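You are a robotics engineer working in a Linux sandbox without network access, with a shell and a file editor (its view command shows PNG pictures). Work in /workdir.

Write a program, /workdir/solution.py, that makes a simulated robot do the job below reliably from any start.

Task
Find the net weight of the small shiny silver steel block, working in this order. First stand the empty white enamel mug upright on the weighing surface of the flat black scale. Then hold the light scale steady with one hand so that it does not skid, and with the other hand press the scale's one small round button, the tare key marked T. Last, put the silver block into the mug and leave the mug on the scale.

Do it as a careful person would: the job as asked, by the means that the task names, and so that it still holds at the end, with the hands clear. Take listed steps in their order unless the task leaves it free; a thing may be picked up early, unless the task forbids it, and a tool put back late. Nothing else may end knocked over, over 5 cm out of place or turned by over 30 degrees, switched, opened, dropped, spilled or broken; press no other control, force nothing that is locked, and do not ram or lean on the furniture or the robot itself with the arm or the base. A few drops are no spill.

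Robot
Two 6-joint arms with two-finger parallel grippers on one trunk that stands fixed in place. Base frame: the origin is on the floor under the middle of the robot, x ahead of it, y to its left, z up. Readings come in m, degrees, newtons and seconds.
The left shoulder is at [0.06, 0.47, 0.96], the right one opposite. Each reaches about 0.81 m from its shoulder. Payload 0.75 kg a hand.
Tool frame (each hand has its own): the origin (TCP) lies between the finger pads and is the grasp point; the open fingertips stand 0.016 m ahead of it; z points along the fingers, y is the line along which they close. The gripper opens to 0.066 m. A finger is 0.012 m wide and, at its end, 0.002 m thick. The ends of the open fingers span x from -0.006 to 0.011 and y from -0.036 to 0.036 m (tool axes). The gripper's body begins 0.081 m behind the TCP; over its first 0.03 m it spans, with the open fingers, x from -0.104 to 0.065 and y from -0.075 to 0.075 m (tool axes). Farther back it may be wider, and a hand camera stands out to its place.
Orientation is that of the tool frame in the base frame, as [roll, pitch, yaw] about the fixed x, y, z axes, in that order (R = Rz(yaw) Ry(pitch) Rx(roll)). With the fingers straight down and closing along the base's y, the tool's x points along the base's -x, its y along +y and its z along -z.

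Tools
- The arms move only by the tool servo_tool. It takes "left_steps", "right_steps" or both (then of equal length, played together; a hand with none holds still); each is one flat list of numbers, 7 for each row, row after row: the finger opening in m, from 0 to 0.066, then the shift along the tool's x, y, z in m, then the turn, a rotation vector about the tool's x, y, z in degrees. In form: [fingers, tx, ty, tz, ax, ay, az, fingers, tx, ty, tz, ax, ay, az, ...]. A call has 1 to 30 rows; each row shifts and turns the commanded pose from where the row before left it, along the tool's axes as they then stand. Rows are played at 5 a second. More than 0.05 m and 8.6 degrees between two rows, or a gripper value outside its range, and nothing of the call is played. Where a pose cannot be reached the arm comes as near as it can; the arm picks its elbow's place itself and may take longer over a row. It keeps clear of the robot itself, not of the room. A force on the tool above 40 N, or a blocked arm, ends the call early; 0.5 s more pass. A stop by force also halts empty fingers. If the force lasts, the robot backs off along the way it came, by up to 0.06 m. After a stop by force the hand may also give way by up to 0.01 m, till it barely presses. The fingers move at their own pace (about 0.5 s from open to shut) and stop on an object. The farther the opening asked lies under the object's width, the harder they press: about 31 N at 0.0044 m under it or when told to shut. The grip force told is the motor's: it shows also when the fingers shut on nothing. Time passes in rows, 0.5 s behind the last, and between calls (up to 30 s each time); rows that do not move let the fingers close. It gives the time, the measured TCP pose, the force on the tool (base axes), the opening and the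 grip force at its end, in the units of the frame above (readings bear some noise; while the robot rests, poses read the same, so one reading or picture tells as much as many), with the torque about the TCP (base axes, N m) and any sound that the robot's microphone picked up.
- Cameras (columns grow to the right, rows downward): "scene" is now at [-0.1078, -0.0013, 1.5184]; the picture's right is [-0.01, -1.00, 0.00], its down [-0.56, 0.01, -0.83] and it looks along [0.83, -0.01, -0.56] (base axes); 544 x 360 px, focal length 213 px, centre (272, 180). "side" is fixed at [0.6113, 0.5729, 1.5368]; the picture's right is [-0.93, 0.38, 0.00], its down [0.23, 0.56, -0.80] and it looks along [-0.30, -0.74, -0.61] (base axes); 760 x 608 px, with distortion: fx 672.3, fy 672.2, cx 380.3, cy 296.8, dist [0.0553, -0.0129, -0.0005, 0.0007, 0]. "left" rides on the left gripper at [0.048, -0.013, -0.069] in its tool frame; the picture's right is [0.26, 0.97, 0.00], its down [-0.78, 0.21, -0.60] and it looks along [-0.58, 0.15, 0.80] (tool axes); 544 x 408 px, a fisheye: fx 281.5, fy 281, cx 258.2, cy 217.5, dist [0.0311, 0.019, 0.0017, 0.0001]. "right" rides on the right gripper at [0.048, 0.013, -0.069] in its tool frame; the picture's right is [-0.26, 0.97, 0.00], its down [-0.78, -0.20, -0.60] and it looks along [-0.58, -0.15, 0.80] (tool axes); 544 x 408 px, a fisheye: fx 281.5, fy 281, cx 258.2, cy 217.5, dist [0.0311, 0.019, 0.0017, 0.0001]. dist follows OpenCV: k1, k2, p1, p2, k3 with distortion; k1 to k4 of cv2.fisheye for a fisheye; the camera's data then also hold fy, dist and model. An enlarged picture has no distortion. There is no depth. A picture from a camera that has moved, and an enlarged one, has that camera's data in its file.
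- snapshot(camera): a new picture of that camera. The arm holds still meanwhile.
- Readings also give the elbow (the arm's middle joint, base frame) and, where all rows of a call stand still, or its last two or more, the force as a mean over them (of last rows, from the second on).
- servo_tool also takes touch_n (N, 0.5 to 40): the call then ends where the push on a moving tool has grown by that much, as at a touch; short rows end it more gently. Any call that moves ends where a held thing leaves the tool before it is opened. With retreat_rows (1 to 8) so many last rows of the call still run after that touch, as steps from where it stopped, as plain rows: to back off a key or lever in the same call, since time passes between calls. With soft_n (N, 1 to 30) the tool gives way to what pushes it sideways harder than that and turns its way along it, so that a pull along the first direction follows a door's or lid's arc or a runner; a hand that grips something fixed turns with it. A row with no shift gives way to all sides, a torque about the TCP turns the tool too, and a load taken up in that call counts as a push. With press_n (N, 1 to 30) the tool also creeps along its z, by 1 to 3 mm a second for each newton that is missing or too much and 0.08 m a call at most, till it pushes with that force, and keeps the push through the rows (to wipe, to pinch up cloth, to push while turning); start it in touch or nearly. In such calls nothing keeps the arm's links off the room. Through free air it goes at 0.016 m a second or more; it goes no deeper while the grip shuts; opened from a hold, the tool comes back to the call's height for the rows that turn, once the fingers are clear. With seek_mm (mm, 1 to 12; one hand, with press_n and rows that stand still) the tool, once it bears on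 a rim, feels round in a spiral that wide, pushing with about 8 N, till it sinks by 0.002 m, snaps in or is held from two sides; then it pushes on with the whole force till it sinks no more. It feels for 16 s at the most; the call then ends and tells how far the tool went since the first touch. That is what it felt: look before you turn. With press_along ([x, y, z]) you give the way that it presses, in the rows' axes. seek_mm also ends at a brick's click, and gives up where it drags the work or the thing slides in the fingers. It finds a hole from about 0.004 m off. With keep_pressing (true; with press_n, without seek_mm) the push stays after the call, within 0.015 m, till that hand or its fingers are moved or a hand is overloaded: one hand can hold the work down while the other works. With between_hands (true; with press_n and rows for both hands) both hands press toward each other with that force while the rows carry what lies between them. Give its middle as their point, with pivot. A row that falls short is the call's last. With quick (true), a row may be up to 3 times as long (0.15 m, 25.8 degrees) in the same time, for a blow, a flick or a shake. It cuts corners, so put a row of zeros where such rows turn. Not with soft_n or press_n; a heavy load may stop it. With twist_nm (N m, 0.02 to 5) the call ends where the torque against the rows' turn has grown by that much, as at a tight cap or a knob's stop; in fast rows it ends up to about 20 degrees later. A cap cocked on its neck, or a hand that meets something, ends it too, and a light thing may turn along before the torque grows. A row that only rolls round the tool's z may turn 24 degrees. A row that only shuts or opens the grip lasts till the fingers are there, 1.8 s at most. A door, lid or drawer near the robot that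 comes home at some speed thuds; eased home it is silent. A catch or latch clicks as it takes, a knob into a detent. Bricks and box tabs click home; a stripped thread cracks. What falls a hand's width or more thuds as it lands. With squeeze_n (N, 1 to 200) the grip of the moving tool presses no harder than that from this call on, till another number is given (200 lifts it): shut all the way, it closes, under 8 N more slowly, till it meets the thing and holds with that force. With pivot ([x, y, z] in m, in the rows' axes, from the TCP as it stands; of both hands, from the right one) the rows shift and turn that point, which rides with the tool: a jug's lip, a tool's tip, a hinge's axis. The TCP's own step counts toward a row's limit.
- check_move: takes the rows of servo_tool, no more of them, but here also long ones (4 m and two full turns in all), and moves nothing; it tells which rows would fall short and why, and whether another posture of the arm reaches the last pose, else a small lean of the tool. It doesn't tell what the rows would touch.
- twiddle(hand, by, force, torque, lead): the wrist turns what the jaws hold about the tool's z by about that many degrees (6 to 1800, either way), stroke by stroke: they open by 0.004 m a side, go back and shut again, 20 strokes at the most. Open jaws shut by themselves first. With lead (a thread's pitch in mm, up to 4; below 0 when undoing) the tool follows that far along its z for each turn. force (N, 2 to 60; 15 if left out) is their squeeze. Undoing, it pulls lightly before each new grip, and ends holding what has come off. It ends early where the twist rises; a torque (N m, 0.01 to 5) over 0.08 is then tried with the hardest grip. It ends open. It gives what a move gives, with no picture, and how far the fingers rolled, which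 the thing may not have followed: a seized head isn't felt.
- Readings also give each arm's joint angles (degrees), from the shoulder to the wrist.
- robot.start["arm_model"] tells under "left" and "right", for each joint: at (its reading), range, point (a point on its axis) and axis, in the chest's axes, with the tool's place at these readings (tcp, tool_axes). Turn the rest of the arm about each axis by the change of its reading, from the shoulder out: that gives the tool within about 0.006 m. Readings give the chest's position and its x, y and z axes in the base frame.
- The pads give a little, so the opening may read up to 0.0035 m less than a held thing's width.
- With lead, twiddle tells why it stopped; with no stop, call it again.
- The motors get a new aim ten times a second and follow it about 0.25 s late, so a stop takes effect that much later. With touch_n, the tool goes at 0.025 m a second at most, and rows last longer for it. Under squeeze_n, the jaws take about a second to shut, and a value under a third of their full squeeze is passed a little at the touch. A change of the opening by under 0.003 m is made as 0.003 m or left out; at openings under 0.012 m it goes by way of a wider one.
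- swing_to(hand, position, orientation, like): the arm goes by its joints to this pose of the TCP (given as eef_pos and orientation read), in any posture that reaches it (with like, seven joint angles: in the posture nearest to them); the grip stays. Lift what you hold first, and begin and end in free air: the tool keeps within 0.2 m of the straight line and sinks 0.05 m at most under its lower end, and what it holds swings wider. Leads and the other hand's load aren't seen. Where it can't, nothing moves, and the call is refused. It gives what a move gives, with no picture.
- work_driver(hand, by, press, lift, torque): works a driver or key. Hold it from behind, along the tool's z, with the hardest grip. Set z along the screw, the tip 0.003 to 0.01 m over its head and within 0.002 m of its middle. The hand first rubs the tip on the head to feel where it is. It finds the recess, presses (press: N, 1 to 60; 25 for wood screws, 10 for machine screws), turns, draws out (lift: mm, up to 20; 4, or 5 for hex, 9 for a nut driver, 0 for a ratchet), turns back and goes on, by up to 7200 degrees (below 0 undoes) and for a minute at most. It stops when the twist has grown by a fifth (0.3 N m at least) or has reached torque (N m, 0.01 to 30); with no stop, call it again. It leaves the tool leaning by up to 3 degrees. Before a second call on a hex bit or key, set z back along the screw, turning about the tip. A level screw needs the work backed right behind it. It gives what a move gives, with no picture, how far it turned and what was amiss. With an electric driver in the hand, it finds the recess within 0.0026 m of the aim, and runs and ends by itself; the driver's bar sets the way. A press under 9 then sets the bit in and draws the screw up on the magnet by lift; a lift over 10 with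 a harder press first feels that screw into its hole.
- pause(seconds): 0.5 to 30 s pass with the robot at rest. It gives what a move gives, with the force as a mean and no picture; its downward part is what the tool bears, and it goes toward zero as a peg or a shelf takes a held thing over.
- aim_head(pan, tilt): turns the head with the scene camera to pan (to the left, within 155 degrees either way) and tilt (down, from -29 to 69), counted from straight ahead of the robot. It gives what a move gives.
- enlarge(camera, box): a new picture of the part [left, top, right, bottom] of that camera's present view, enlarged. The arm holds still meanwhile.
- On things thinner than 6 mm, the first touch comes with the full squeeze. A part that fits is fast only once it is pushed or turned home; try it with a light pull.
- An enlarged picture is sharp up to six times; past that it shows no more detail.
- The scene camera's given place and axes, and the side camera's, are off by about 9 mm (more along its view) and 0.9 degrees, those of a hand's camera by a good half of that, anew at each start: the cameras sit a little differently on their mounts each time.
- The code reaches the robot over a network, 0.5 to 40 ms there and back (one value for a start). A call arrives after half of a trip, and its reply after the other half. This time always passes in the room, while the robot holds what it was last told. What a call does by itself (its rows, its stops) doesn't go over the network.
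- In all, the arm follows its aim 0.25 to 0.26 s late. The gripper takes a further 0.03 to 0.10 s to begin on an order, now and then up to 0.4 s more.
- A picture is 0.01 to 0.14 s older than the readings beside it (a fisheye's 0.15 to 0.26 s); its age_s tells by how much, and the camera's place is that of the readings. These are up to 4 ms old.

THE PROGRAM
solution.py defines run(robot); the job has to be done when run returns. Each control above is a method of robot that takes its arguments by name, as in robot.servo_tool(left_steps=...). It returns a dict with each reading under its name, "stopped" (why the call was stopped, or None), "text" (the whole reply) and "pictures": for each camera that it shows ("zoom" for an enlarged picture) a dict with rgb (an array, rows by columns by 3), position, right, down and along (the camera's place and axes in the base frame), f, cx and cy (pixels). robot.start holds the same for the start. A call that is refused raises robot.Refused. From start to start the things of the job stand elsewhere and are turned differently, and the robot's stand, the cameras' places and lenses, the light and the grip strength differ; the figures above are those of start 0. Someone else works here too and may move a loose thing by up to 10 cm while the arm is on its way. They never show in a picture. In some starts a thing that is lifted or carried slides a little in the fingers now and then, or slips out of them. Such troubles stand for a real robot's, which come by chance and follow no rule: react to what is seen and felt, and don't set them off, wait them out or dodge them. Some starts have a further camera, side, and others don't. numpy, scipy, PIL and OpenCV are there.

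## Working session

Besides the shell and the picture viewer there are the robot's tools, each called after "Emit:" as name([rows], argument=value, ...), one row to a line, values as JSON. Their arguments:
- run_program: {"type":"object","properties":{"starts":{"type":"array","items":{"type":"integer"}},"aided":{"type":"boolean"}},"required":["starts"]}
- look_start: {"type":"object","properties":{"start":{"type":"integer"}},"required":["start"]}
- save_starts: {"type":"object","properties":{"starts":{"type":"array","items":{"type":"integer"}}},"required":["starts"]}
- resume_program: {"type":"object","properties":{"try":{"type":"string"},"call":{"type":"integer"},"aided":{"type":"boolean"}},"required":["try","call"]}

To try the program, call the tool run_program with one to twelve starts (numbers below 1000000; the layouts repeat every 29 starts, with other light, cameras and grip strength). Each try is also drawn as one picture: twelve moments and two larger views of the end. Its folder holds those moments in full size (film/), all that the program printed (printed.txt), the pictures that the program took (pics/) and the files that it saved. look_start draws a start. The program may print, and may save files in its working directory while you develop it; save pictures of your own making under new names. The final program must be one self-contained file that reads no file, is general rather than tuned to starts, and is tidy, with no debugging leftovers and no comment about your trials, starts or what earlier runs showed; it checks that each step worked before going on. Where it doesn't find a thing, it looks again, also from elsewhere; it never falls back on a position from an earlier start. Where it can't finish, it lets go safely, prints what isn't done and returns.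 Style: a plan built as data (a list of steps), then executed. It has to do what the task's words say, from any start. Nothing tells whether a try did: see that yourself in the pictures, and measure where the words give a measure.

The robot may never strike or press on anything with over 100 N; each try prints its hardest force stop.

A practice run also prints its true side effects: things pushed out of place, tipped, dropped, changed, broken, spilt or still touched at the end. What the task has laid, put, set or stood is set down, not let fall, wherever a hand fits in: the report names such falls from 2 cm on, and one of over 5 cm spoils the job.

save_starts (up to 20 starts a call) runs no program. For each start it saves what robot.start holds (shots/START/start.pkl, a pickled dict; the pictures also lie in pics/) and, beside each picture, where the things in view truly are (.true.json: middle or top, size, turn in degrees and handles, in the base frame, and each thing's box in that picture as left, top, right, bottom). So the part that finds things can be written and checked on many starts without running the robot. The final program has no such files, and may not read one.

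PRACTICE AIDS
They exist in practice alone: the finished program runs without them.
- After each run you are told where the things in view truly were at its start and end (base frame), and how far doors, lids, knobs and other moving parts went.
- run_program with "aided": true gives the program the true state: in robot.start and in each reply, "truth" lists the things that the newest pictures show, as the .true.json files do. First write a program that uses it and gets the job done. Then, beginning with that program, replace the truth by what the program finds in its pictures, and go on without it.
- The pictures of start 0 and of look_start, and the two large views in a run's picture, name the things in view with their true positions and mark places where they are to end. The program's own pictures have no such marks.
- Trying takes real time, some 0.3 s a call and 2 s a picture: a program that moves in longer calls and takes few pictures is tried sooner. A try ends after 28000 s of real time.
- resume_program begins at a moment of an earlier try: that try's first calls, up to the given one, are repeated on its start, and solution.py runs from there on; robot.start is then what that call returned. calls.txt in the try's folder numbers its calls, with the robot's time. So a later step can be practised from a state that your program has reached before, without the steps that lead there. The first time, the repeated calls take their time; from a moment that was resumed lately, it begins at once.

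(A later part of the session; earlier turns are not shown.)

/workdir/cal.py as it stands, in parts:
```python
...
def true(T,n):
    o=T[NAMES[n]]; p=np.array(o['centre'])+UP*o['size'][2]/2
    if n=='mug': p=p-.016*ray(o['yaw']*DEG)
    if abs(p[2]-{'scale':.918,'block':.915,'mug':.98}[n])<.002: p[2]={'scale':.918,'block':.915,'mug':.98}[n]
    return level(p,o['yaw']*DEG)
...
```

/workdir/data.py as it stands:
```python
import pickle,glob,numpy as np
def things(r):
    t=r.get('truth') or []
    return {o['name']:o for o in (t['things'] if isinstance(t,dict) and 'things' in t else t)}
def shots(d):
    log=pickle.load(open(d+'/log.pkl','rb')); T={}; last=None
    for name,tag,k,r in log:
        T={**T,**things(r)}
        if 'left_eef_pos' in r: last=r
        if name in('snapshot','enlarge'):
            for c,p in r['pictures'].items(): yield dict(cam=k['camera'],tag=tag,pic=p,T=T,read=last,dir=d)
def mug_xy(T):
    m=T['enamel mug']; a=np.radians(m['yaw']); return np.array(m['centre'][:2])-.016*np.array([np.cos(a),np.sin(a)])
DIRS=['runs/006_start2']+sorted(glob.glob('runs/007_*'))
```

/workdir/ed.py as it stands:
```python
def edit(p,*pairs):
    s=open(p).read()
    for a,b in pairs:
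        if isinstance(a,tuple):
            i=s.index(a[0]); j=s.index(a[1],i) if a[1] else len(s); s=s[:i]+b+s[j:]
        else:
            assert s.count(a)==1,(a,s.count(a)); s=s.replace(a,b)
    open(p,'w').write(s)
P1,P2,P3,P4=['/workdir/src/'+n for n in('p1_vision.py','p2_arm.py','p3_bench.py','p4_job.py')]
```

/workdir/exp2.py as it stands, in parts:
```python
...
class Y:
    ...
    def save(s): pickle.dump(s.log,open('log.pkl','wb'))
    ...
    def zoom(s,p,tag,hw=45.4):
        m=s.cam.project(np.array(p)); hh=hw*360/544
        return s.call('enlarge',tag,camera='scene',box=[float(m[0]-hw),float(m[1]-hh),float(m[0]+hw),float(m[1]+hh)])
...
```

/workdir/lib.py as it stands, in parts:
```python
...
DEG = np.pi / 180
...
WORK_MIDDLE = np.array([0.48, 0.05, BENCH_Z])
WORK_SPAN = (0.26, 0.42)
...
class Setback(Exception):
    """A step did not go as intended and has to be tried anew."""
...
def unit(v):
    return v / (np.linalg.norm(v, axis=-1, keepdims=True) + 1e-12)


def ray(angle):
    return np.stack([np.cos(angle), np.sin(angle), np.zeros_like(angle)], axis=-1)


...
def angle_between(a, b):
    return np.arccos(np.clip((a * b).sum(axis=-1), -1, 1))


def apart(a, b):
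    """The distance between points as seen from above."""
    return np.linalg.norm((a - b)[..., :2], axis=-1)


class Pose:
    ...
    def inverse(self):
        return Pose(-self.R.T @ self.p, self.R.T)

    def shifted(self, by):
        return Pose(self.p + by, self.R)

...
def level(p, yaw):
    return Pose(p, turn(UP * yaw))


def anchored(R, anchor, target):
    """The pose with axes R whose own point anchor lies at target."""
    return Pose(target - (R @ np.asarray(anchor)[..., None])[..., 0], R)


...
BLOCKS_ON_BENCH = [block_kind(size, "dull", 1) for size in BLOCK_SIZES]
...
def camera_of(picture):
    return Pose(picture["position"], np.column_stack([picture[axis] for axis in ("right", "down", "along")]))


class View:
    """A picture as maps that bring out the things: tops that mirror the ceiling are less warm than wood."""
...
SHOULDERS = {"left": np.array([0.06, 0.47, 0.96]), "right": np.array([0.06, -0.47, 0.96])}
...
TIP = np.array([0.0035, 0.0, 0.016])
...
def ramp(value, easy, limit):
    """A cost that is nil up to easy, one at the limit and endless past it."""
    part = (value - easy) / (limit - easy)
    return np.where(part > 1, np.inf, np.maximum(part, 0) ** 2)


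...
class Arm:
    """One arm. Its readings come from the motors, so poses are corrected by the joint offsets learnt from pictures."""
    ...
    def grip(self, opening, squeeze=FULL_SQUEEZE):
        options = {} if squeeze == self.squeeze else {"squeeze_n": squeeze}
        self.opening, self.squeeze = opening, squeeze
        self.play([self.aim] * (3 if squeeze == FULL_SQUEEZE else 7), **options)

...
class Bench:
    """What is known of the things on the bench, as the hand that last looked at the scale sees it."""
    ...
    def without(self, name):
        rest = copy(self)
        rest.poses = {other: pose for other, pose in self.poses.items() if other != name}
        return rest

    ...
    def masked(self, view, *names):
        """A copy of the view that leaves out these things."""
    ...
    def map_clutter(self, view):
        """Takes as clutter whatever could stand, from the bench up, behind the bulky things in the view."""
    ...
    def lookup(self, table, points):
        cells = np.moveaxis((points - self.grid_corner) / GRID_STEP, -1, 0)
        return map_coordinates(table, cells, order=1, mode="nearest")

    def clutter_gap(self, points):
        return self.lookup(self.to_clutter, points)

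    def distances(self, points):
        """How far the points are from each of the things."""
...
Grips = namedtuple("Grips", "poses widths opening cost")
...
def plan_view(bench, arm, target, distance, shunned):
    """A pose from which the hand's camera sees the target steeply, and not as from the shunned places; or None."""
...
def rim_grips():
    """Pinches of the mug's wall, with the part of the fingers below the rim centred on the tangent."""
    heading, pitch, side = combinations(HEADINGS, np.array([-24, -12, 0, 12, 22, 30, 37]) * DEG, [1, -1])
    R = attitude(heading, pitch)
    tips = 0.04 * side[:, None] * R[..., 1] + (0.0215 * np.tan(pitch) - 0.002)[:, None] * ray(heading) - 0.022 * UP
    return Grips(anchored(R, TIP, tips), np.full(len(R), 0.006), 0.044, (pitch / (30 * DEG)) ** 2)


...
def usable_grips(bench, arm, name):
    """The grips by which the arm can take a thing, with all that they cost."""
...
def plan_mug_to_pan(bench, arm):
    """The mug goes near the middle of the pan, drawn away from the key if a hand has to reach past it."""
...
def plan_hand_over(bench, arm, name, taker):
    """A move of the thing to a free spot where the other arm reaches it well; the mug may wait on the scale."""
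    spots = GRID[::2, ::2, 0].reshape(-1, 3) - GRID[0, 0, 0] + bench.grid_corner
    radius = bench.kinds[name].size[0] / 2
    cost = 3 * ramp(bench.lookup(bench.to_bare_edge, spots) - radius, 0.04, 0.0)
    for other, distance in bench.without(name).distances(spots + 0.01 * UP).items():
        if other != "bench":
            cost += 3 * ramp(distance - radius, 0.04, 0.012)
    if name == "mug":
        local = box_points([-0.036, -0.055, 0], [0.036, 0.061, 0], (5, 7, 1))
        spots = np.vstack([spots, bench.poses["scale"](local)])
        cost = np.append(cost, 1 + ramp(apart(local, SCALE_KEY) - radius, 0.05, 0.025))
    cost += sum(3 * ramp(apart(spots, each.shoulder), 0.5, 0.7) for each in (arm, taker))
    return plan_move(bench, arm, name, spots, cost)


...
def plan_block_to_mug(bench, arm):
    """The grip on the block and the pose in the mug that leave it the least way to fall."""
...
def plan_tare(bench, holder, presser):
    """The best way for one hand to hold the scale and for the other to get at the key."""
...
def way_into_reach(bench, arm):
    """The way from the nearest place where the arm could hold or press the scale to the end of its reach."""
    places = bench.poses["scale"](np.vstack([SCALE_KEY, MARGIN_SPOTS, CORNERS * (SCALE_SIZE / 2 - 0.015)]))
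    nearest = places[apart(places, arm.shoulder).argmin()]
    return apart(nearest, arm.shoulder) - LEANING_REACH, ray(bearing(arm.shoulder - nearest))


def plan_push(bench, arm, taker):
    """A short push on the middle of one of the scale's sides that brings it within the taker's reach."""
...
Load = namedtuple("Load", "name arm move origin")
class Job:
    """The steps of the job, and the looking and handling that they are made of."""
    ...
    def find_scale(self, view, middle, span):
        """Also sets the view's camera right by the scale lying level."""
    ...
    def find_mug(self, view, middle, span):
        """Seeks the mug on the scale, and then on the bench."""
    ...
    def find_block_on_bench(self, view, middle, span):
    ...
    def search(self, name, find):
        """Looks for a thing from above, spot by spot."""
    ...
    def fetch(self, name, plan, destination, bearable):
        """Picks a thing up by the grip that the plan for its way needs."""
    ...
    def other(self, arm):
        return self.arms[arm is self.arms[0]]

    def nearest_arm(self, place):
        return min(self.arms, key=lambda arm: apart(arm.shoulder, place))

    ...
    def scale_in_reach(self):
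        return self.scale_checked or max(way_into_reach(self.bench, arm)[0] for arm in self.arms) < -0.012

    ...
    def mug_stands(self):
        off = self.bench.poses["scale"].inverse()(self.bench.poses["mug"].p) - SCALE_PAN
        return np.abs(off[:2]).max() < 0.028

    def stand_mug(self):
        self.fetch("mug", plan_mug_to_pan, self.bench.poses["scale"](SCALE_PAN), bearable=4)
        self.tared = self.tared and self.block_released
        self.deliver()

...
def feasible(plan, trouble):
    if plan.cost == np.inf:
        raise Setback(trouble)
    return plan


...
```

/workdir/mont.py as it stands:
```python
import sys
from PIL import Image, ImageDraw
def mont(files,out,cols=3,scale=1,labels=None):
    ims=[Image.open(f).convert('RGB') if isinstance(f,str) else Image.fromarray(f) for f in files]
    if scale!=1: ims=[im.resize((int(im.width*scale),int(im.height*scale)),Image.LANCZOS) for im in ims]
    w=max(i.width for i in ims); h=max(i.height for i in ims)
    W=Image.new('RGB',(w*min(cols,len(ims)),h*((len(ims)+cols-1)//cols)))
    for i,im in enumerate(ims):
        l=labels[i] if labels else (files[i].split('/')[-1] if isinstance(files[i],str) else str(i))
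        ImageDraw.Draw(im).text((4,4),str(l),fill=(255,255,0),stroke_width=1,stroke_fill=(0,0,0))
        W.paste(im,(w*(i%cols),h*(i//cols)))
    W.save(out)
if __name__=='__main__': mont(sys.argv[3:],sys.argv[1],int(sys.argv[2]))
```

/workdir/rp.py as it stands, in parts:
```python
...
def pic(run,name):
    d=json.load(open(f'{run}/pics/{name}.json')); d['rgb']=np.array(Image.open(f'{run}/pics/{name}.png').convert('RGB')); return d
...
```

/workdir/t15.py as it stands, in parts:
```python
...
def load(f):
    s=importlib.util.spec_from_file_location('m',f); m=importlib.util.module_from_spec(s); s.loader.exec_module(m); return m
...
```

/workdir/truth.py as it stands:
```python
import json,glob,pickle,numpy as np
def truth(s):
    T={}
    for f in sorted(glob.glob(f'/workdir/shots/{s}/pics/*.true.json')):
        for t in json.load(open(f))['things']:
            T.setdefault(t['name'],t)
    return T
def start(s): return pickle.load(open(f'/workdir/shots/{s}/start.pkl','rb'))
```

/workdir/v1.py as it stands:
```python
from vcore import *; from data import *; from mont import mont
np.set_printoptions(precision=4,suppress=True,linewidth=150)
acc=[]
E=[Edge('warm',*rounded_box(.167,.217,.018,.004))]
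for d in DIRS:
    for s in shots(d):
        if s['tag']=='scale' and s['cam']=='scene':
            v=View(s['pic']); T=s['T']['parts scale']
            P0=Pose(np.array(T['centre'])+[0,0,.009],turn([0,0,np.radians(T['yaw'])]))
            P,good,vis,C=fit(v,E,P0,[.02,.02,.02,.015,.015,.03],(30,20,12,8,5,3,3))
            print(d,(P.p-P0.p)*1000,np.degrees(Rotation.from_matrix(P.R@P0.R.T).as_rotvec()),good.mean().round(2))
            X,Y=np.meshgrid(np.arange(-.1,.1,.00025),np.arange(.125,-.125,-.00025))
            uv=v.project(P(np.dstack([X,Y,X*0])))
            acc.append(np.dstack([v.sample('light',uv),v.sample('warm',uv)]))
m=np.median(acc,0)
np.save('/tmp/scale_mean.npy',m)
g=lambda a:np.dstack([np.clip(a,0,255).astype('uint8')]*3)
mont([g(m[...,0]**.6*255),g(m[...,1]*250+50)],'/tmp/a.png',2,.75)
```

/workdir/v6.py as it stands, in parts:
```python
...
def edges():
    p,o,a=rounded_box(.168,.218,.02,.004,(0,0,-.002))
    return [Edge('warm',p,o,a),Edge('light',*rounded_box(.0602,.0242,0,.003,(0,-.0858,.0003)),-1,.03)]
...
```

View /workdir/runs/038_start1030/film.png

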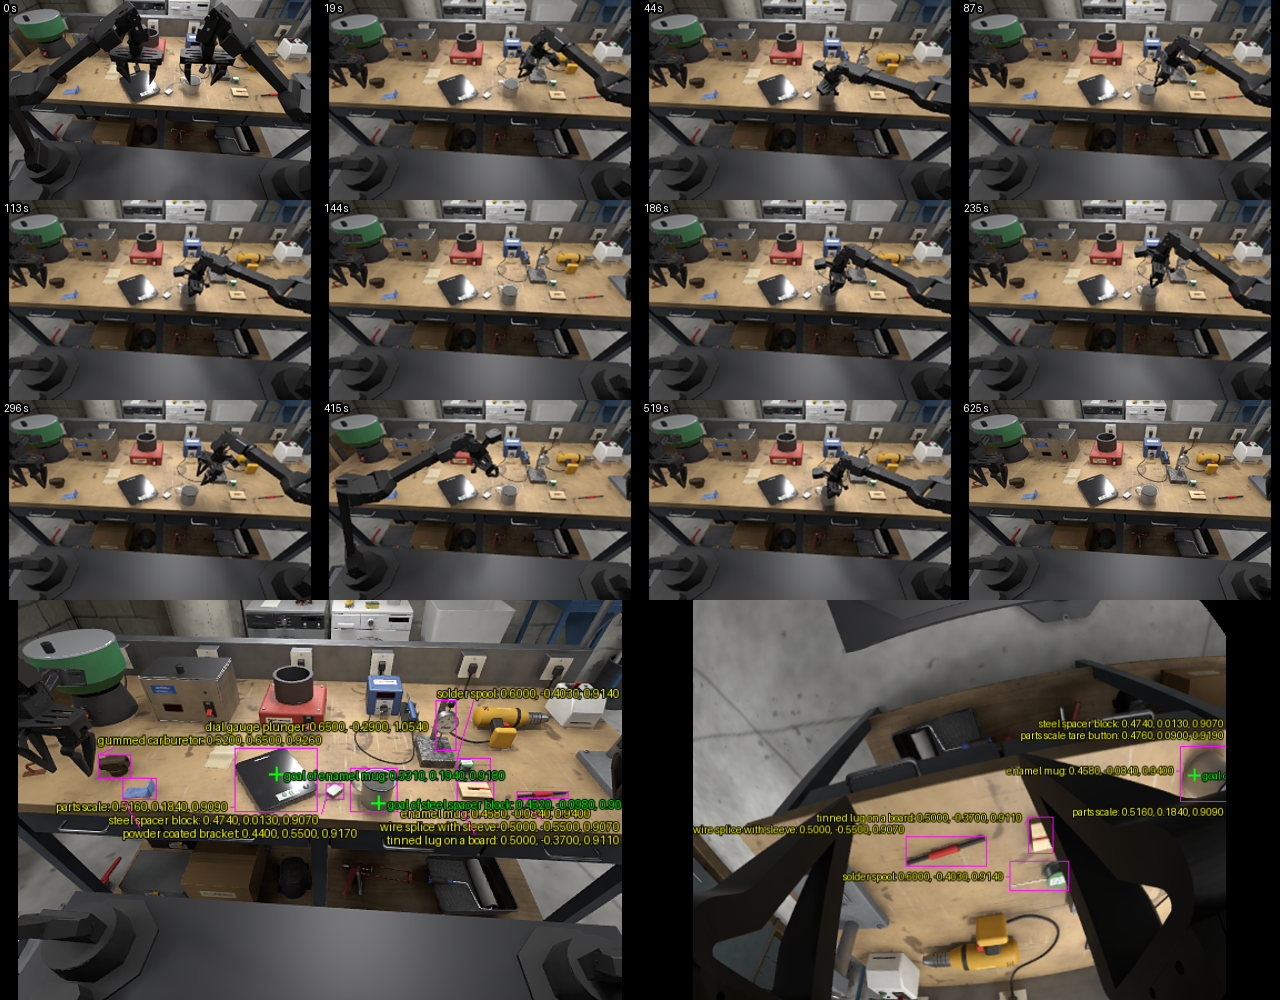

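```bash
cd /workdir && cat > t16.py <<'E'
import sys,json,numpy as np,cv2
import lib; from lib import *
from rp import pic
from truth import start
class R: start=start(0)
def setup(run,n):
    job=Job.__new__(Job); job.bench=b=Bench(); job.poor_looks=[]; job.arms=[Arm(R,s) for s in SHOULDERS]
    p=pic(run,'%03d_zoom'%int(n)); v=View(p,camera_of(p))
    job.find_scale(v,WORK_MIDDLE,WORK_SPAN); job.find_mug(v,WORK_MIDDLE,WORK_SPAN)
    b.map_clutter(b.masked(v,'scale','mug')); job.find_block_on_bench(v,WORK_MIDDLE,WORK_SPAN)
    return job
if __name__=='__main__':
  for n in sys.argv[2:]:
    job=setup(sys.argv[1],n); b=job.bench; L,Rt=job.arms
    print(n,{k:(P.p*1e3).round() for k,P in b.poses.items()})
    print('  direct',[round(plan_mug_to_pan(b,a).cost,1) for a in job.arms],'grips',[len(usable_grips(b,a,'mug').cost) for a in job.arms])
    m=plan_hand_over(b,Rt,'mug',L); print('  relay %.1f'%m.cost,end=' ')
    if m.cost<np.inf:
        b.poses['mug']=b.poses['scale']*m.goal*m.grip.inverse(); print((b.poses['mug'].p*1e3).round(),'d',apart(b.poses['mug'].p,L.shoulder).round(3),'then %.1f'%plan_mug_to_pan(b,L).cost)
E
python t16.py runs/038_start1030 6 60 116 166; python t16.py runs/038_start1032 5 60 113 166; for d in runs/*_start*; do s=${d##*start}; l=$((s%29)); if [ $l = 15 -o $l = 17 ]; then echo "$l $d $(grep -h ' plan Move' $d/notes.txt 2>/dev/null | awk '{printf "%s ",$5}') $(grep -c Trying $d/printed.txt)"; fi; done
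```

```text
6 {'scale': array([514., 192., 918.]), 'mug': array([ 504., -100.,  980.]), 'block': array([474.,  22., 916.])}
  direct [inf, inf] grips [0, 144]
  relay 3.5 [460. -90. 980.] d 0.688 then 9.0
60 {'scale': array([515., 192., 918.]), 'mug': array([459., -83., 980.]), 'block': array([475.,  22., 916.])}
  direct [np.float64(6.2), inf] grips [4, 203]
  relay 3.4 [460. -90. 980.] d 0.688 then 9.0
116 {'scale': array([515., 192., 918.]), 'mug': array([452., -93., 980.]), 'block': array([475.,  22., 916.])}
  direct [np.float64(7.8), inf] grips [3, 223]
  relay 3.2 [460. -90. 980.] d 0.688 then 9.0
166 {'scale': array([515., 192., 918.]), 'mug': array([455., -90., 980.]), 'block': array([475.,  22., 916.])}
  direct [np.float64(7.6), inf] grips [3, 212]
  relay 3.3 [460. -90. 980.] d 0.688 then 9.0
5 {'scale': array([525.,  79., 918.]), 'mug': array([ 403., -176.,  980.]), 'block': array([381., -71., 916.])}
  direct [inf, inf] grips [0, 387]
  relay 4.6 [480. -90. 980.] d 0.7 then inf
60 {'scale': array([525.,  79., 918.]), 'mug': array([503., -84., 980.]), 'block': array([381., -71., 916.])}
  direct [inf, inf] grips [0, 113]
  relay 4.7 [480. -90. 980.] d 0.7 then inf
113 {'scale': array([525.,  79., 918.]), 'mug': array([485., -93., 980.]), 'block': array([381., -71., 916.])}
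  direct [inf, inf] grips [0, 139]
  relay 4.6 [480. -90. 980.] d 0.7 then inf
166 {'scale': array([525.,  79., 918.]), 'mug': array([488., -92., 980.]), 'block': array([381., -71., 916.])}
  direct [inf, inf] grips [0, 133]
  relay 4.6 [480. -90. 980.] d 0.7 then inf
15 runs/007_start102  0
17 runs/007_start104  0
15 runs/023_start73 inf inf inf inf inf inf inf  7
17 runs/023_start75 7.0 1.4 4.5  2
15 runs/024_start131 3.3 3.3 inf 8.1  1
15 runs/025_start160 3.4 3.2 6.6  1
15 runs/028_start189 3.4 4.2 inf 2.2 2.4 3.1  2
17 runs/028_start191 5.2 inf 6.2 1.4 4.5  2
15 runs/032_start1001  0
17 runs/032_start1003  1
15 runs/038_start1030  9
17 runs/038_start1032  8
```

```bash
cd /workdir && nproc; python - <<'E'
import glob,re,numpy as np
o=[]
for f in glob.glob('runs/0[23]*/notes.txt'):
    last={}
    for l in open(f):
        m=re.search(r'lean (\w) .*offs \[(.*)\]',l)
        if m: last[m[1]]=[float(x) for x in m[2].split()]
    o+=last.values()
o=np.array(o); print(len(o),o.mean(0).round(2),o.std(0).round(2)); np.save('offs.npy',o); s=o[:,1]+o[:,3]; print(np.percentile(s,[0,5,25,50,75,95,100]))
E
for d in runs/032_* runs/034_* runs/038_*; do s=${d##*start}; echo -n "$((s%29)):$(ls $d/pics | grep zoom.png | head -1 | cut -c1-3) "; done
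```

```text
2
168 [-0.01 -0.16  0.06 -0.1  -0.11] [0.14 0.8  1.58 0.63 2.05]
[-3.5   -2.565 -1.2   -0.1    0.8    1.7    3.1  ]
14:006 15:005 16:005 17:006 18:006 19:005 20:005 21:005 22:006 23:005 24:006 25:005 26:005 27:006 28:005 0:006 1:005 2:006 3:005 4:005 5:005 6:005 7:005 8:006 9:006 10:005 11:006 12:005 13:006 14:005 15:006 16:005 17:005 18:006 19:005 20:005 
```

```bash
cd /workdir && cat > sim.py <<'E'
# offline simulation of the planning loop: sim.py LIB N SEED [layouts...]
import sys,glob,json,time,importlib.util,pickle,os,numpy as np
from PIL import Image
from truth import start,truth
from data import mug_xy
s=importlib.util.spec_from_file_location('m',sys.argv[1]); m=importlib.util.module_from_spec(s); s.loader.exec_module(m)
OFFS=np.load('offs.npy')*1.2*m.DEG
class R: start=start(0)
ARMS=[m.Arm(R,s) for s in m.SHOULDERS]
RUNS={}
for d in sorted(glob.glob('runs/03[248]_*')): RUNS.setdefault(int(d.split('start')[1])%29,[]).append(d)
def pic(f):
    d=json.load(open(f[:-3]+'json')); d['rgb']=np.array(Image.open(f).convert('RGB')); return d
class J(m.Job):
    def __init__(s,layout,rng,moved):
        s.rng=rng; s.arms=ARMS; s.load=s.awkward=None; s.poor_looks=[]; s.surveyed={}
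        try: m.Job.__init__(s,R); s.arms=ARMS
        except Exception as e: print(e)
        s.scale_checked=s.tared=s.block_lifted=s.block_released=False
        s.bench=b=m.Bench(); p=pic(sorted(glob.glob(rng.choice(RUNS[layout])+'/pics/*zoom.png'))[0]); v=m.View(p,m.camera_of(p))
        s.find_scale(v,m.WORK_MIDDLE,m.WORK_SPAN); s.find_mug(v,m.WORK_MIDDLE,m.WORK_SPAN); b.map_clutter(b.masked(v,'scale','mug'))
        T=truth(layout); S=m.level([*T['parts scale']['centre'][:2],.918],T['parts scale']['yaw']*m.DEG)
        s.corner=b.grid_corner+S.p-b.poses['scale'].p; b.grid_corner=s.corner
        b.poses={'scale':S,'mug':m.level([*mug_xy(T),.98],T['enamel mug']['yaw']*m.DEG),'block':m.level([*T['steel spacer block']['centre'][:2],.915],T['steel spacer block']['yaw']*m.DEG)}
        b.kinds['block']=m.BLOCKS_ON_BENCH[0]; s.note=''; s.log=[]
        if moved: s.move_thing(moved)
        s.true=dict(b.poses); s.offs={a:OFFS[rng.integers(len(OFFS))] for a in ARMS}; s.err={a:rng.normal(0,.003,3)*[1,1,.5] for a in ARMS}
        s.head=rng.normal(0,.007,3)*[1,1,0]
        for a in ARMS: a.offsets=np.zeros(5)
    def move_thing(s,name):
        b=s.bench; P=b.poses[name]
        for _ in range(200):
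            by=s.rng.uniform(.04,.1)*m.ray(np.array(s.rng.uniform(0,6.28))); Q=P.shifted(by); k=b.kinds[name]
            pts=Q(k.edges[0].points-m.UP*(k.size[2]-.01))
            if name=='mug': pts=np.vstack([pts,Q([[.075,0,-.06]])])
            d=b.without(name).distances(pts); d.pop('bench')
            if min(v.min() for v in d.values())>.015 and b.clutter_gap(pts).min()>.015 and b.lookup(b.to_bare_edge,Q.p[None])[0]>k.size[0]/2 and min(m.apart(Q.p,a.shoulder) for a in ARMS)<.66:
                b.poses[name]=Q; s.note='%s by %s'%(name,(by[:2]*1e3).round()); return
    def see(s,e): s.bench.poses={k:P.shifted(e) for k,P in s.true.items()}; s.bench.grid_corner=s.corner+e; s.e=e
    def survey(s): s.load=None; s.see(s.head+s.rng.normal(0,.001,3)*[1,1,0])
    def stand_back(s,but=None): pass
    def inspect(s,arm,name):
        if m.plan_view(s.bench,arm,s.bench.poses[name].p,.22 if name=='scale' else .17,[]) is None: raise m.Setback('no view')
        arm.offsets=s.offs[arm]+s.rng.normal(0,.3*m.DEG,5); s.see(s.err[arm]+s.rng.normal(0,.001,3))
    def pick(s,name,move):
        s.load=m.Load(name,move.arm,move,s.bench.poses[name]*move.grip)
        g=s.load.origin; s.log.append('%s%s%.1f(t%d)'%(move.arm.side[0],name[0],move.cost,m.angle_between(g.R[:,2],-m.UP)/m.DEG))
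    def deliver(s):
        name,arm,move,_=s.load; P=s.bench.poses['scale']*move.goal*move.grip.inverse(); s.load=None
        s.true[name]=m.level(P.p-s.e+s.rng.normal(0,.003,3)*[1,1,0],P.yaw+s.rng.normal(0,.08)); s.bench.poses[name]=P
def one(layout,rng,moved):
    j=J(layout,rng,moved); b=j.bench; out={}
    j.survey(); L=j.nearest_arm(b.poses['scale'].p); O=j.other(L)
    if not j.scale_in_reach():
        j.inspect(L,'scale')
        if m.way_into_reach(b,O)[0]>0:
            p=m.plan_push(b,L,O); j.log.append('push%.1f'%p.cost)
            if p.cost<np.inf: S=j.true['scale']; j.true['scale']=S.shifted(S.R@m.unit(p.way)*np.clip(np.linalg.norm(p.way)-.016,0,.04))
    for step in ('mug','tare','block'):
        for k in range(5):
            j.survey()
            try:
                if step=='mug':
                    if j.mug_stands(): break
                    j.stand_mug()
                elif step=='tare':
                    for a in ARMS: j.inspect(a,'scale')
                    p=m.feasible(min((m.plan_tare(b,a,j.other(a)) for a in ARMS),key=lambda p:p.cost),'tare'); j.log.append('T%.0f'%p.cost); break
                else: j.fetch('block',m.plan_block_to_mug,b.poses['mug'].p,bearable=12); break
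            except m.Setback as e: j.log.append('!'+str(e).split()[-1])
        else: j.log.append('FAIL-'+step); break
        if os.environ.get('UPTO')==step: break
    print(layout,j.note,*j.log,flush=True)
if __name__=='__main__':
    for n in range(int(sys.argv[2])):
        for layout in map(int,sys.argv[4:]) if sys.argv[4:] else range(29):
            rng=np.random.default_rng([int(sys.argv[3]),n,layout])
            one(layout,rng,os.environ.get('MOVED') or [None,'mug','block','scale'][(n+int(sys.argv[3]))%4] if os.environ.get('MOVED')!='none' else None)
E
cp lib.py old/lib_038.py; export OMP_NUM_THREADS=1; time MOVED=none python sim.py lib.py 3 0 15 17 9
```

```text
15  rm4.1(t22) lm2.5(t37) T4 lb5.1(t24)
17  rm5.8(t0) !place rm5.9(t0) !place rm5.8(t0) !place rm5.9(t0) !place rm5.9(t0) !place FAIL-mug
9  rm3.0(t21) lm4.4(t36) T8 lb5.4(t39)
15  rm3.3(t22) !place rm3.0(t12) !place rm2.9(t12) !place rm2.9(t12) !place rm2.9(t12) !place FAIL-mug
17  rm6.1(t37) lm1.2(t30) T6 lb4.1(t39)
9  rm3.1(t21) lm4.1(t37) T8 lb5.5(t39)
15  rm3.7(t22) !place rm3.7(t12) !place rm3.6(t12) !place rm3.5(t11) !place rm3.5(t12) lm10.2(t37) FAIL-mug
17  rm5.5(t37) lm1.1(t29) T6 lb4.0(t39)
9  rm3.0(t21) lm3.1(t37) T8 lb5.3(t39)
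real	1m4.745s
user	1m4.194s
sys	0m0.688s
```

```bash
cd /workdir && python - <<'E'
from ed import *
edit(P3,('''    cost += sum(3 * ramp(apart(spots, each.shoulder), 0.5, 0.7) for each in (arm, taker))
''','''    cost += 2 * ramp(apart(spots, arm.shoulder), 0.5, 0.7) + 6 * ramp(apart(spots, taker.shoulder), 0.55, 0.68)
    cost += ramp(apart(spots, bench.poses[name].p), 0.04, 0.02)
'''))
E
./mk final; cp lib.py /tmp/v1.py; export OMP_NUM_THREADS=1 OPENBLAS_NUM_THREADS=1; (python sim.py /tmp/v1.py 4 0 > /tmp/v1a.txt 2>&1 &) ; python sim.py /tmp/v1.py 4 5 > /tmp/v1b.txt 2>&1; sleep 20; cat /tmp/v1[ab].txt | wc -l; grep -h '!' /tmp/v1[ab].txt | sort -n
```

```text
1587 lib.py
Still running in the background as job /tmp/bash_jobs.1000/338cbed1d1b9 (pid 12813).
```

```bash
cd /workdir; cat /tmp/bash_jobs.1000/338cbed1d1b9/rc 2>/dev/null; pgrep -af sim.py; wc -l /tmp/v1[ab].txt; grep -h '!' /tmp/v1[ab].txt | sort -n; cmp lib.py solution.py
```

```text
0
  116 /tmp/v1a.txt
  116 /tmp/v1b.txt
  232 total
5 scale by [15. 60.] push1.2 lm0.3(t12) !tare !tare !tare !tare !tare FAIL-tare
15 block by [-60. -66.] !place !place !place !place !place FAIL-mug
18  rm4.2(t0) lm2.9(t37) T6 !place rb1.0(t37) !place rb1.2(t24) lb6.0(t40)
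18 mug by [ 60. -15.] rm4.4(t0) lm3.0(t37) T6 rb1.1(t37) !place rb1.8(t24) lb6.5(t39)
```

```bash
cd /workdir && cat /tmp/v1[ab].txt | sort -n | awk '{n=0; for(i=1;i<=NF;i++) if($i ~ /^[lr][mb][0-9]/) n++; if(n>2) print}' | cut -c1-120; echo; grep -hE '^(15|17) ' /tmp/v1[ab].txt | sort -n
```

```text
0  rm3.2(t0) lm1.6(t37) T3 lb4.1(t37)
0  rm3.3(t0) lm1.7(t37) T3 lb3.9(t37)
0 block by [ 33. -75.] rm6.1(t22) lm2.2(t37) T3 lb4.8(t37)
0 block by [-5. 69.] rm2.4(t0) lm1.3(t30) T3 lb4.8(t24)
0 mug by [ 31. -83.] rm3.2(t0) lm1.6(t36) T3 lb3.8(t37)
0 mug by [-87. -33.] rm3.1(t0) lm1.7(t36) T3 lb4.0(t24)
0 scale by [-24.  54.] rm3.1(t0) lm2.0(t37) T3 lb3.3(t37)
0 scale by [-49.  24.] rm3.3(t0) lm1.6(t37) T3 lb2.7(t24)
1 mug by [ 50. -84.] rm0.3(t0) lm0.6(t22) T8 lb2.1(t39)
2 mug by [ 37. -20.] rm1.5(t22) lm1.1(t29) T7 lb4.1(t39)
2 mug by [53.  5.] rm1.4(t22) lm0.9(t22) T7 lb3.8(t39)
3  rm2.9(t0) lm1.6(t37) T6 lb3.6(t39)
3  rm3.2(t0) lm1.7(t37) T6 lb3.9(t39)
3 block by [ 7. 43.] rm2.5(t0) lm1.4(t29) T6 lb3.5(t39)
3 mug by [-48. -80.] rm2.4(t0) lm1.6(t30) T6 lb3.4(t39)
3 scale by [-4. 42.] rm2.8(t0) lm1.2(t29) T6 lb2.4(t39)
3 scale by [33. 60.] rm2.9(t0) lm1.8(t37) T7 lb3.8(t39)
4  rm1.1(t0) lm1.0(t30) T5 lb5.0(t40)
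4 block by [ 17. -40.] rm1.2(t0) lm1.0(t22) T5 lb4.9(t40)
4 mug by [-16. -82.] rm1.1(t0) lm0.9(t21) T5 lb4.9(t40)
4 scale by [ 54. -43.] rm0.4(t12) lm1.4(t29) T5 lb4.2(t25)
7  rm2.0(t0) lm1.0(t29) T4 lb2.2(t24)
7  rm2.1(t0) lm1.1(t30) T3 lb1.8(t37)
7 block by [ 26. -80.] rm3.1(t0) lm0.2(t12) T3 lb1.8(t37)
7 block by [-70.  51.] rm1.2(t0) lm0.9(t22) T4 lb2.1(t37)
7 mug by [-68.  -5.] rm2.1(t0) lm1.0(t30) T3 lb2.2(t37)
7 scale by [-41.  81.] rm2.1(t0) lm1.2(t29) T6 lb1.8(t37)
7 scale by [51. 69.] push0.2 rm1.9(t0) lm1.1(t29) T10 lb1.9(t37)
8  rm0.7(t11) lm0.4(t12) T6 lb2.7(t50)
8  rm0.7(t11) lm0.6(t21) T6 lb2.9(t39)
8 block by [ 17. -70.] rm1.8(t0) lm1.1(t30) T6 lb3.1(t39)
8 block by [ 63. -48.] rm1.5(t0) lm0.7(t22) T6 lb5.2(t39)
8 scale by [-34.  78.] rm0.7(t11) lm0.5(t11) T6 lb1.8(t37)
9  rm4.6(t21) lm2.1(t37) T8 lb5.4(t39)
9  rm4.7(t21) lm1.8(t37) T8 lb5.2(t39)
9 block by [ 10. -59.] rm4.4(t21) lm1.9(t37) T7 lb5.0(t39)
9 block by [57.  4.] rm4.7(t21) lm1.8(t36) T8 lb5.1(t39)
9 mug by [-12. -76.] rm4.8(t21) lm1.7(t37) T8 lb5.1(t39)
9 scale by [-56. -16.] rm6.7(t37) lm1.2(t30) T6 lb4.1(t37)
9 scale by [-59. -25.] rm6.0(t37) lm1.1(t29) T6 lb4.2(t39)
11  rm1.7(t0) lm1.7(t37) T1 lb4.9(t39)
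11  rm1.8(t0) lm1.6(t37) T1 lb4.6(t39)
11 block by [ 13. -76.] rm4.3(t11) lm2.2(t37) T2 lb4.2(t39)
11 block by [ 20. -41.] rm3.8(t12) lm1.7(t37) T3 lb4.9(t39)
11 mug by [ -4. -65.] rm1.8(t0) lm1.4(t29) T4 lb4.2(t39)
11 mug by [ 62. -68.] rm1.6(t0) lm1.6(t37) T3 lb4.9(t39)
11 scale by [22. 67.] rm1.7(t11) lm1.6(t30) T3 lb3.9(t39)
11 scale by [29. 86.] rm1.6(t0) lm1.1(t29) T3 lb3.6(t39)
12 mug by [69. -8.] rm0.8(t0) lm1.0(t30) T4 lb2.7(t39)
13 scale by [41. 16.] rm3.4(t29) lm0.0(t0) T2 lb4.5(t37)
14  rm3.0(t0) lm1.8(t37) T6 lb4.0(t39)
14  rm3.2(t0) lm1.6(t29) T6 lb3.6(t39)
14 block by [ -9. -55.] rm2.6(t0) lm1.6(t37) T7 lb4.0(t39)
14 block by [ 13. -80.] rm3.0(t0) lm1.6(t37) T6 lb6.8(t39)
14 mug by [58.  1.] rm3.0(t0) lm1.6(t37) T7 lb4.0(t39)
14 mug by [80. -6.] rm2.8(t11) lm1.8(t37) T7 lb4.5(t39)
14 scale by [  0. -53.] rm4.6(t21) lm1.7(t37) T6 lb4.8(t39)
14 scale by [-8. 73.] rm1.5(t21) lm0.6(t21) T7 lb2.6(t24)
15  rm6.5(t22) lm6.6(t37) T3 lb6.3(t24)
15  rm7.2(t22) lm2.5(t37) T4 lb5.1(t24)
15 block by [67. 29.] rm5.0(t22) lm1.7(t37) T4 lb5.4(t24)
15 mug by [-35.  22.] rm5.5(t11) lm2.8(t36) T4 lb5.4(t24)
15 mug by [79. 32.] rm7.2(t37) lm2.2(t37) T4 lb6.7(t24)
15 scale by [ 67. -58.] rm7.0(t21) lm2.4(t36) T3 lb6.4(t37)
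15 scale by [86. 50.] push4.8 rm5.8(t12) lm1.8(t37) T8 lb5.0(t37)
16  rm1.5(t12) lm1.6(t36) T6 lb4.6(t39)
16  rm1.8(t21) lm1.6(t37) T6 lb4.6(t39)
16 block by [ 40. -40.] rm3.1(t0) lm1.6(t37) T6 lb4.7(t39)
16 block by [ 67. -64.] rm4.0(t0) lm1.9(t37) T6 lb4.9(t39)
16 mug by [  5. -55.] rm2.0(t12) lm1.3(t30) T6 lb4.3(t39)
16 mug by [ 17. -49.] rm1.9(t12) lm1.6(t37) T6 lb4.4(t39)
16 scale by [-58.  66.] rm1.8(t11) lm0.8(t22) T6 lb2.2(t50)
16 scale by [34. 74.] rm1.8(t11) lm1.4(t29) T7 lb4.1(t39)
17  rm5.3(t37) lm1.1(t29) T6 lb4.0(t39)
17  rm7.7(t36) lm1.1(t30) T6 lb4.1(t39)
17 block by [-29.  48.] rm5.5(t37) lm1.1(t29) T6 lb4.0(t39)
17 block by [69. -1.] rm4.3(t12) lm1.0(t29) T6 lb10.0(t37)
17 mug by [52. 52.] rm6.5(t30) lm1.1(t29) T6 lb4.1(t39)
17 mug by [64.  6.] rm6.5(t29) lm1.1(t29) T6 lb4.0(t39)
17 scale by [ 4. 43.] rm4.3(t21) lm0.7(t22) T6 lb3.4(t39)
17 scale by [19. 66.] rm3.1(t30) lm0.7(t21) T7 lb3.2(t39)
18  rm4.2(t0) lm2.9(t37) T6 !place rb1.0(t37) !place rb1.2(t24) lb6.0(t40)
18 block by [19. 98.] rm4.8(t0) lm2.7(t37) T6 rb1.9(t50) lb6.1(t39)
18 block by [25. 95.] rm4.3(t0) lm3.1(t37) T6 rb2.3(t50) lb5.8(t40)
18 mug by [ 60. -15.] rm4.4(t0) lm3.0(t37) T6 rb1.1(t37) !place rb1.8(t24) lb6.5(t39)
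18 scale by [ 7. 74.] rm1.5(t12) lm1.1(t29) T6 lb5.0(t24)
21  rm0.4(t12) lm0.5(t21) T4 lb2.7(t24)
21 block by [ -5. -43.] rm0.6(t12) lm0.6(t21) T4 lb2.8(t24)
21 block by [ -6. -86.] rm1.0(t0) lm1.0(t29) T4 lb2.8(t24)
21 mug by [ 62. -26.] rm0.6(t11) lm0.5(t22) T4 lb2.7(t24)
21 scale by [-39.  57.] rm0.4(t11) lm0.3(t12) T4 lb4.4(t50)
22  rm3.6(t22) lm1.5(t30) T3 lb4.6(t24)
22  rm3.9(t12) lm1.7(t37) T4 lb4.7(t24)
22 block by [ 96. -18.] rm3.3(t0) lm1.8(t37) T4 rb1.5(t24) lb5.0(t50)
22 block by [54. 10.] rm3.3(t0) lm1.8(t37) T4 rb1.4(t37) lb2.8(t37)
22 mug by [-17. -87.] rm3.6(t12) lm1.6(t30) T4 lb4.2(t24)
22 scale by [70. 24.] rm3.4(t21) lm1.7(t36) T4 lb2.9(t37)
23  rm1.7(t0) lm1.3(t29) T4 lb4.7(t39)
23  rm1.9(t0) lm1.4(t29) T4 lb5.1(t39)
23 block by [-7. 49.] rm2.8(t22) lm1.3(t30) T3 lb4.9(t39)
23 block by [47. 31.] rm2.7(t12) lm1.9(t36) T3 lb5.5(t39)
23 mug by [  2. -87.] rm1.8(t0) lm1.6(t30) T3 lb6.0(t39)
23 mug by [62. 49.] rm1.8(t0) lm1.3(t29) T4 lb4.7(t39)
23 scale by [37. 36.] rm0.5(t12) lm1.5(t29) T4 lb5.4(t39)
24  rm3.5(t21) lm2.9(t37) T3 lb7.4(t39)
24  rm3.5(t30) lm4.1(t37) T3 lb7.5(t39)
24 block by [  4. -52.] rm4.1(t22) lm4.0(t37) T3 lb7.9(t39)
24 block by [53. 41.] rm3.3(t22) lm5.1(t37) T3 lb10.1(t24)
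24 mug by [ 75. -40.] rm3.2(t29) lm5.0(t37) T3 lb8.8(t39)
24 mug by [42. 88.] rm4.5(t37) lm2.7(t37) T3 lb5.8(t39)
24 scale by [ 2. 50.] rm3.6(t30) lm2.0(t37) T5 lb5.5(t39)
24 scale by [-47. -69.] rm7.3(t21) lm8.3(t37) T2 lb6.6(t39)
25 block by [ -9. -58.] rm3.1(t11) lm3.0(t37) T7 lb5.9(t39)
25 mug by [  2. -91.] rm1.5(t11) lm1.9(t37) T6 lb5.7(t39)
26 mug by [  5. -68.] rm3.1(t0) lm1.3(t30) T5 lb2.5(t39)
27  rm1.6(t0) lm1.2(t29) T3 lb3.8(t0)
27  rm1.6(t0) lm1.4(t29) T3 lb4.1(t0)
27 block by [ 23. -84.] rm4.9(t36) lm0.3(t11) T3 lb3.0(t37)
27 block by [13. 68.] rm1.2(t0) lm0.8(t21) T3 lb5.1(t39)
27 mug by [ 48. -65.] rm1.7(t0) lm1.2(t30) T3 lb3.8(t0)
27 mug by [-60. -79.] rm1.7(t0) lm1.1(t30) T3 lb3.5(t0)
27 scale by [ 46. -24.] rm1.7(t0) lm1.3(t29) T8 lb3.9(t39)
27 scale by [15. 39.] rm1.8(t0) lm1.6(t37) T3 lb2.8(t24)

15  rm6.5(t22) lm6.6(t37) T3 lb6.3(t24)
15  rm7.2(t22) lm2.5(t37) T4 lb5.1(t24)
15 block by [-60. -66.] !place !place !place !place !place FAIL-mug
15 block by [67. 29.] rm5.0(t22) lm1.7(t37) T4 lb5.4(t24)
15 mug by [-35.  22.] rm5.5(t11) lm2.8(t36) T4 lb5.4(t24)
15 mug by [79. 32.] rm7.2(t37) lm2.2(t37) T4 lb6.7(t24)
15 scale by [ 67. -58.] rm7.0(t21) lm2.4(t36) T3 lb6.4(t37)
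15 scale by [86. 50.] push4.8 rm5.8(t12) lm1.8(t37) T8 lb5.0(t37)
17  rm5.3(t37) lm1.1(t29) T6 lb4.0(t39)
17  rm7.7(t36) lm1.1(t30) T6 lb4.1(t39)
17 block by [-29.  48.] rm5.5(t37) lm1.1(t29) T6 lb4.0(t39)
17 block by [69. -1.] rm4.3(t12) lm1.0(t29) T6 lb10.0(t37)
17 mug by [52. 52.] rm6.5(t30) lm1.1(t29) T6 lb4.1(t39)
17 mug by [64.  6.] rm6.5(t29) lm1.1(t29) T6 lb4.0(t39)
17 scale by [ 4. 43.] rm4.3(t21) lm0.7(t22) T6 lb3.4(t39)
17 scale by [19. 66.] rm3.1(t30) lm0.7(t21) T7 lb3.2(t39)
```

```bash
cd /workdir && python - <<'E'
from ed import *
edit(P3,('np.array([-24, -12, 0, 12, 22, 30, 37]) * DEG','np.array([-24, -12, 0, 12, 22, 30, 37, 45]) * DEG'),
('''    return Grips(anchored(R, TIP, tips), np.full(len(R), 0.006), 0.044, (pitch / (30 * DEG)) ** 2)''',
'''    cost = (pitch / (30 * DEG)) ** 2 + 2 * ramp(pitch, 37 * DEG, 46 * DEG)
    return Grips(anchored(R, TIP, tips), np.full(len(R), 0.006), 0.044, cost)'''),
('2 * ramp(apart(spots, arm.shoulder), 0.5, 0.7) + 6 * ramp(apart(spots, taker.shoulder), 0.55, 0.68)','2.4 * ramp(apart(spots, arm.shoulder), 0.5, 0.72) + 8 * ramp(apart(spots, taker.shoulder), 0.55, 0.7)'))
E
./mk final; cp lib.py /tmp/v2.py; export OMP_NUM_THREADS=1 OPENBLAS_NUM_THREADS=1; (UPTO=mug python sim.py /tmp/v2.py 4 0 9 15 17 18 24 25 > /tmp/v2a.txt 2>&1 &) ; UPTO=mug python sim.py /tmp/v2.py 4 5 9 15 17 18 24 25 > /tmp/v2b.txt 2>&1; sleep 10; sort -n /tmp/v2[ab].txt
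```

```text
1588 lib.py
9  rm4.6(t21) lm2.1(t37)
9  rm4.7(t21) lm1.8(t37)
9 block by [ 10. -59.] rm4.4(t21) lm1.9(t37)
9 block by [57.  4.] rm4.7(t21) lm1.8(t36)
9 mug by [-12. -76.] rm4.8(t21) lm1.6(t37)
9 mug by [-41.  24.] lm3.6(t36)
9 scale by [-56. -16.] rm6.7(t37) lm1.2(t30)
9 scale by [-59. -25.] rm6.0(t37) lm1.1(t29)
15  rm6.5(t22) lm4.5(t45)
15  rm7.2(t22) lm2.5(t37)
15 block by [-60. -66.] rm10.4(t22) lm7.8(t45)
15 block by [67. 29.] rm5.0(t22) lm1.7(t37)
15 mug by [-35.  22.] lm6.4(t45)
15 mug by [79. 32.] rm7.2(t37) lm2.2(t37)
15 scale by [ 67. -58.] rm7.1(t21) lm2.4(t36)
15 scale by [86. 50.] push4.8 rm5.8(t12) lm1.8(t37)
17  rm12.1(t45)
17  rm5.9(t45)
17 block by [-29.  48.] rm7.5(t45)
17 block by [69. -1.] rm4.3(t12) lm1.1(t30)
17 mug by [52. 52.] rm6.5(t30) lm1.1(t29)
17 mug by [64.  6.] rm6.5(t29) lm1.1(t30)
17 scale by [ 4. 43.] rm4.3(t22) lm0.7(t22)
17 scale by [19. 66.] rm3.1(t30) lm0.7(t22)
18  rm4.5(t45)
18  rm4.6(t45)
18 block by [19. 98.] rm4.4(t45)
18 block by [25. 95.] rm4.5(t45)
18 mug by [ 13. -78.] rm4.5(t45)
18 mug by [ 60. -15.] rm4.4(t45)
18 scale by [ 7. 74.] rm1.5(t12) lm1.1(t30)
18 scale by [-17. -52.] rm1.6(t29)
24  rm3.5(t21) lm2.9(t37)
24  rm3.5(t30) lm4.1(t37)
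24 block by [  4. -52.] rm4.1(t22) lm4.0(t37)
24 block by [53. 41.] rm3.3(t22) lm4.8(t45)
24 mug by [ 75. -40.] rm3.2(t29) lm4.7(t45)
24 mug by [42. 88.] rm4.5(t37) lm2.7(t37)
24 scale by [ 2. 50.] rm3.6(t30) lm2.0(t37)
24 scale by [-47. -69.] rm7.3(t21) lm5.0(t45)
25  lm2.7(t36)
25  lm3.3(t36)
25 block by [ -9. -58.] lm4.4(t45)
25 block by [51. 39.] lm2.9(t36)
25 mug by [  2. -91.] rm1.5(t11) lm1.9(t37)
25 mug by [-40.  59.] lm2.3(t36)
25 scale by [ 7. 44.] lm2.3(t36)
25 scale by [-47.  43.] lm2.1(t36)
```

```bash
cd /workdir && cat > t17.py <<'E'
import sys; sys.argv=['sim.py','lib.py']
from sim import *
for seed in ([0,0,18],[5,3,18]):
    rng=np.random.default_rng(seed); j=J(18,rng,None); b=j.bench
    j.survey(); j.stand_mug(); L,Rt=ARMS
    for a in ARMS: j.inspect(a,'scale')
    print(j.log,'mug',b.poses['mug'].p.round(3),[m.apart(b.poses['mug'].p,a.shoulder).round(3) for a in ARMS],'block',b.poses['block'].p.round(3),round(b.poses['block'].yaw/m.DEG))
    P=b.poses['block']
    for yaw in range(-90,90,15):
        b.poses['block']=m.level(P.p,yaw*m.DEG); print(yaw,[round(float(m.plan_block_to_mug(b,a).cost),1) for a in ARMS],end='; ')
    print()
E
python t17.py
```

```text
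['rm4.0(t37)'] mug [0.526 0.014 0.998] [np.float64(0.652), np.float64(0.672)] block [0.371 0.084 0.915] -39
-90 [6.5, 10.1]; -75 [6.8, 11.1]; -60 [inf, inf]; -45 [inf, inf]; -30 [6.7, inf]; -15 [6.4, inf]; 0 [6.1, 14.0]; 15 [5.9, 9.9]; 30 [5.8, 9.9]; 45 [6.1, 10.3]; 60 [5.9, inf]; 75 [6.2, inf]; 
['rm4.6(t45)'] mug [0.547 0.005 0.998] [np.float64(0.673), np.float64(0.68)] block [0.378 0.08  0.915] -39
-90 [9.8, 15.4]; -75 [10.2, 19.7]; -60 [inf, inf]; -45 [inf, inf]; -30 [10.2, inf]; -15 [9.8, inf]; 0 [9.6, inf]; 15 [9.4, 19.8]; 30 [9.3, 15.3]; 45 [9.3, 15.2]; 60 [9.4, inf]; 75 [9.5, inf]; 
```

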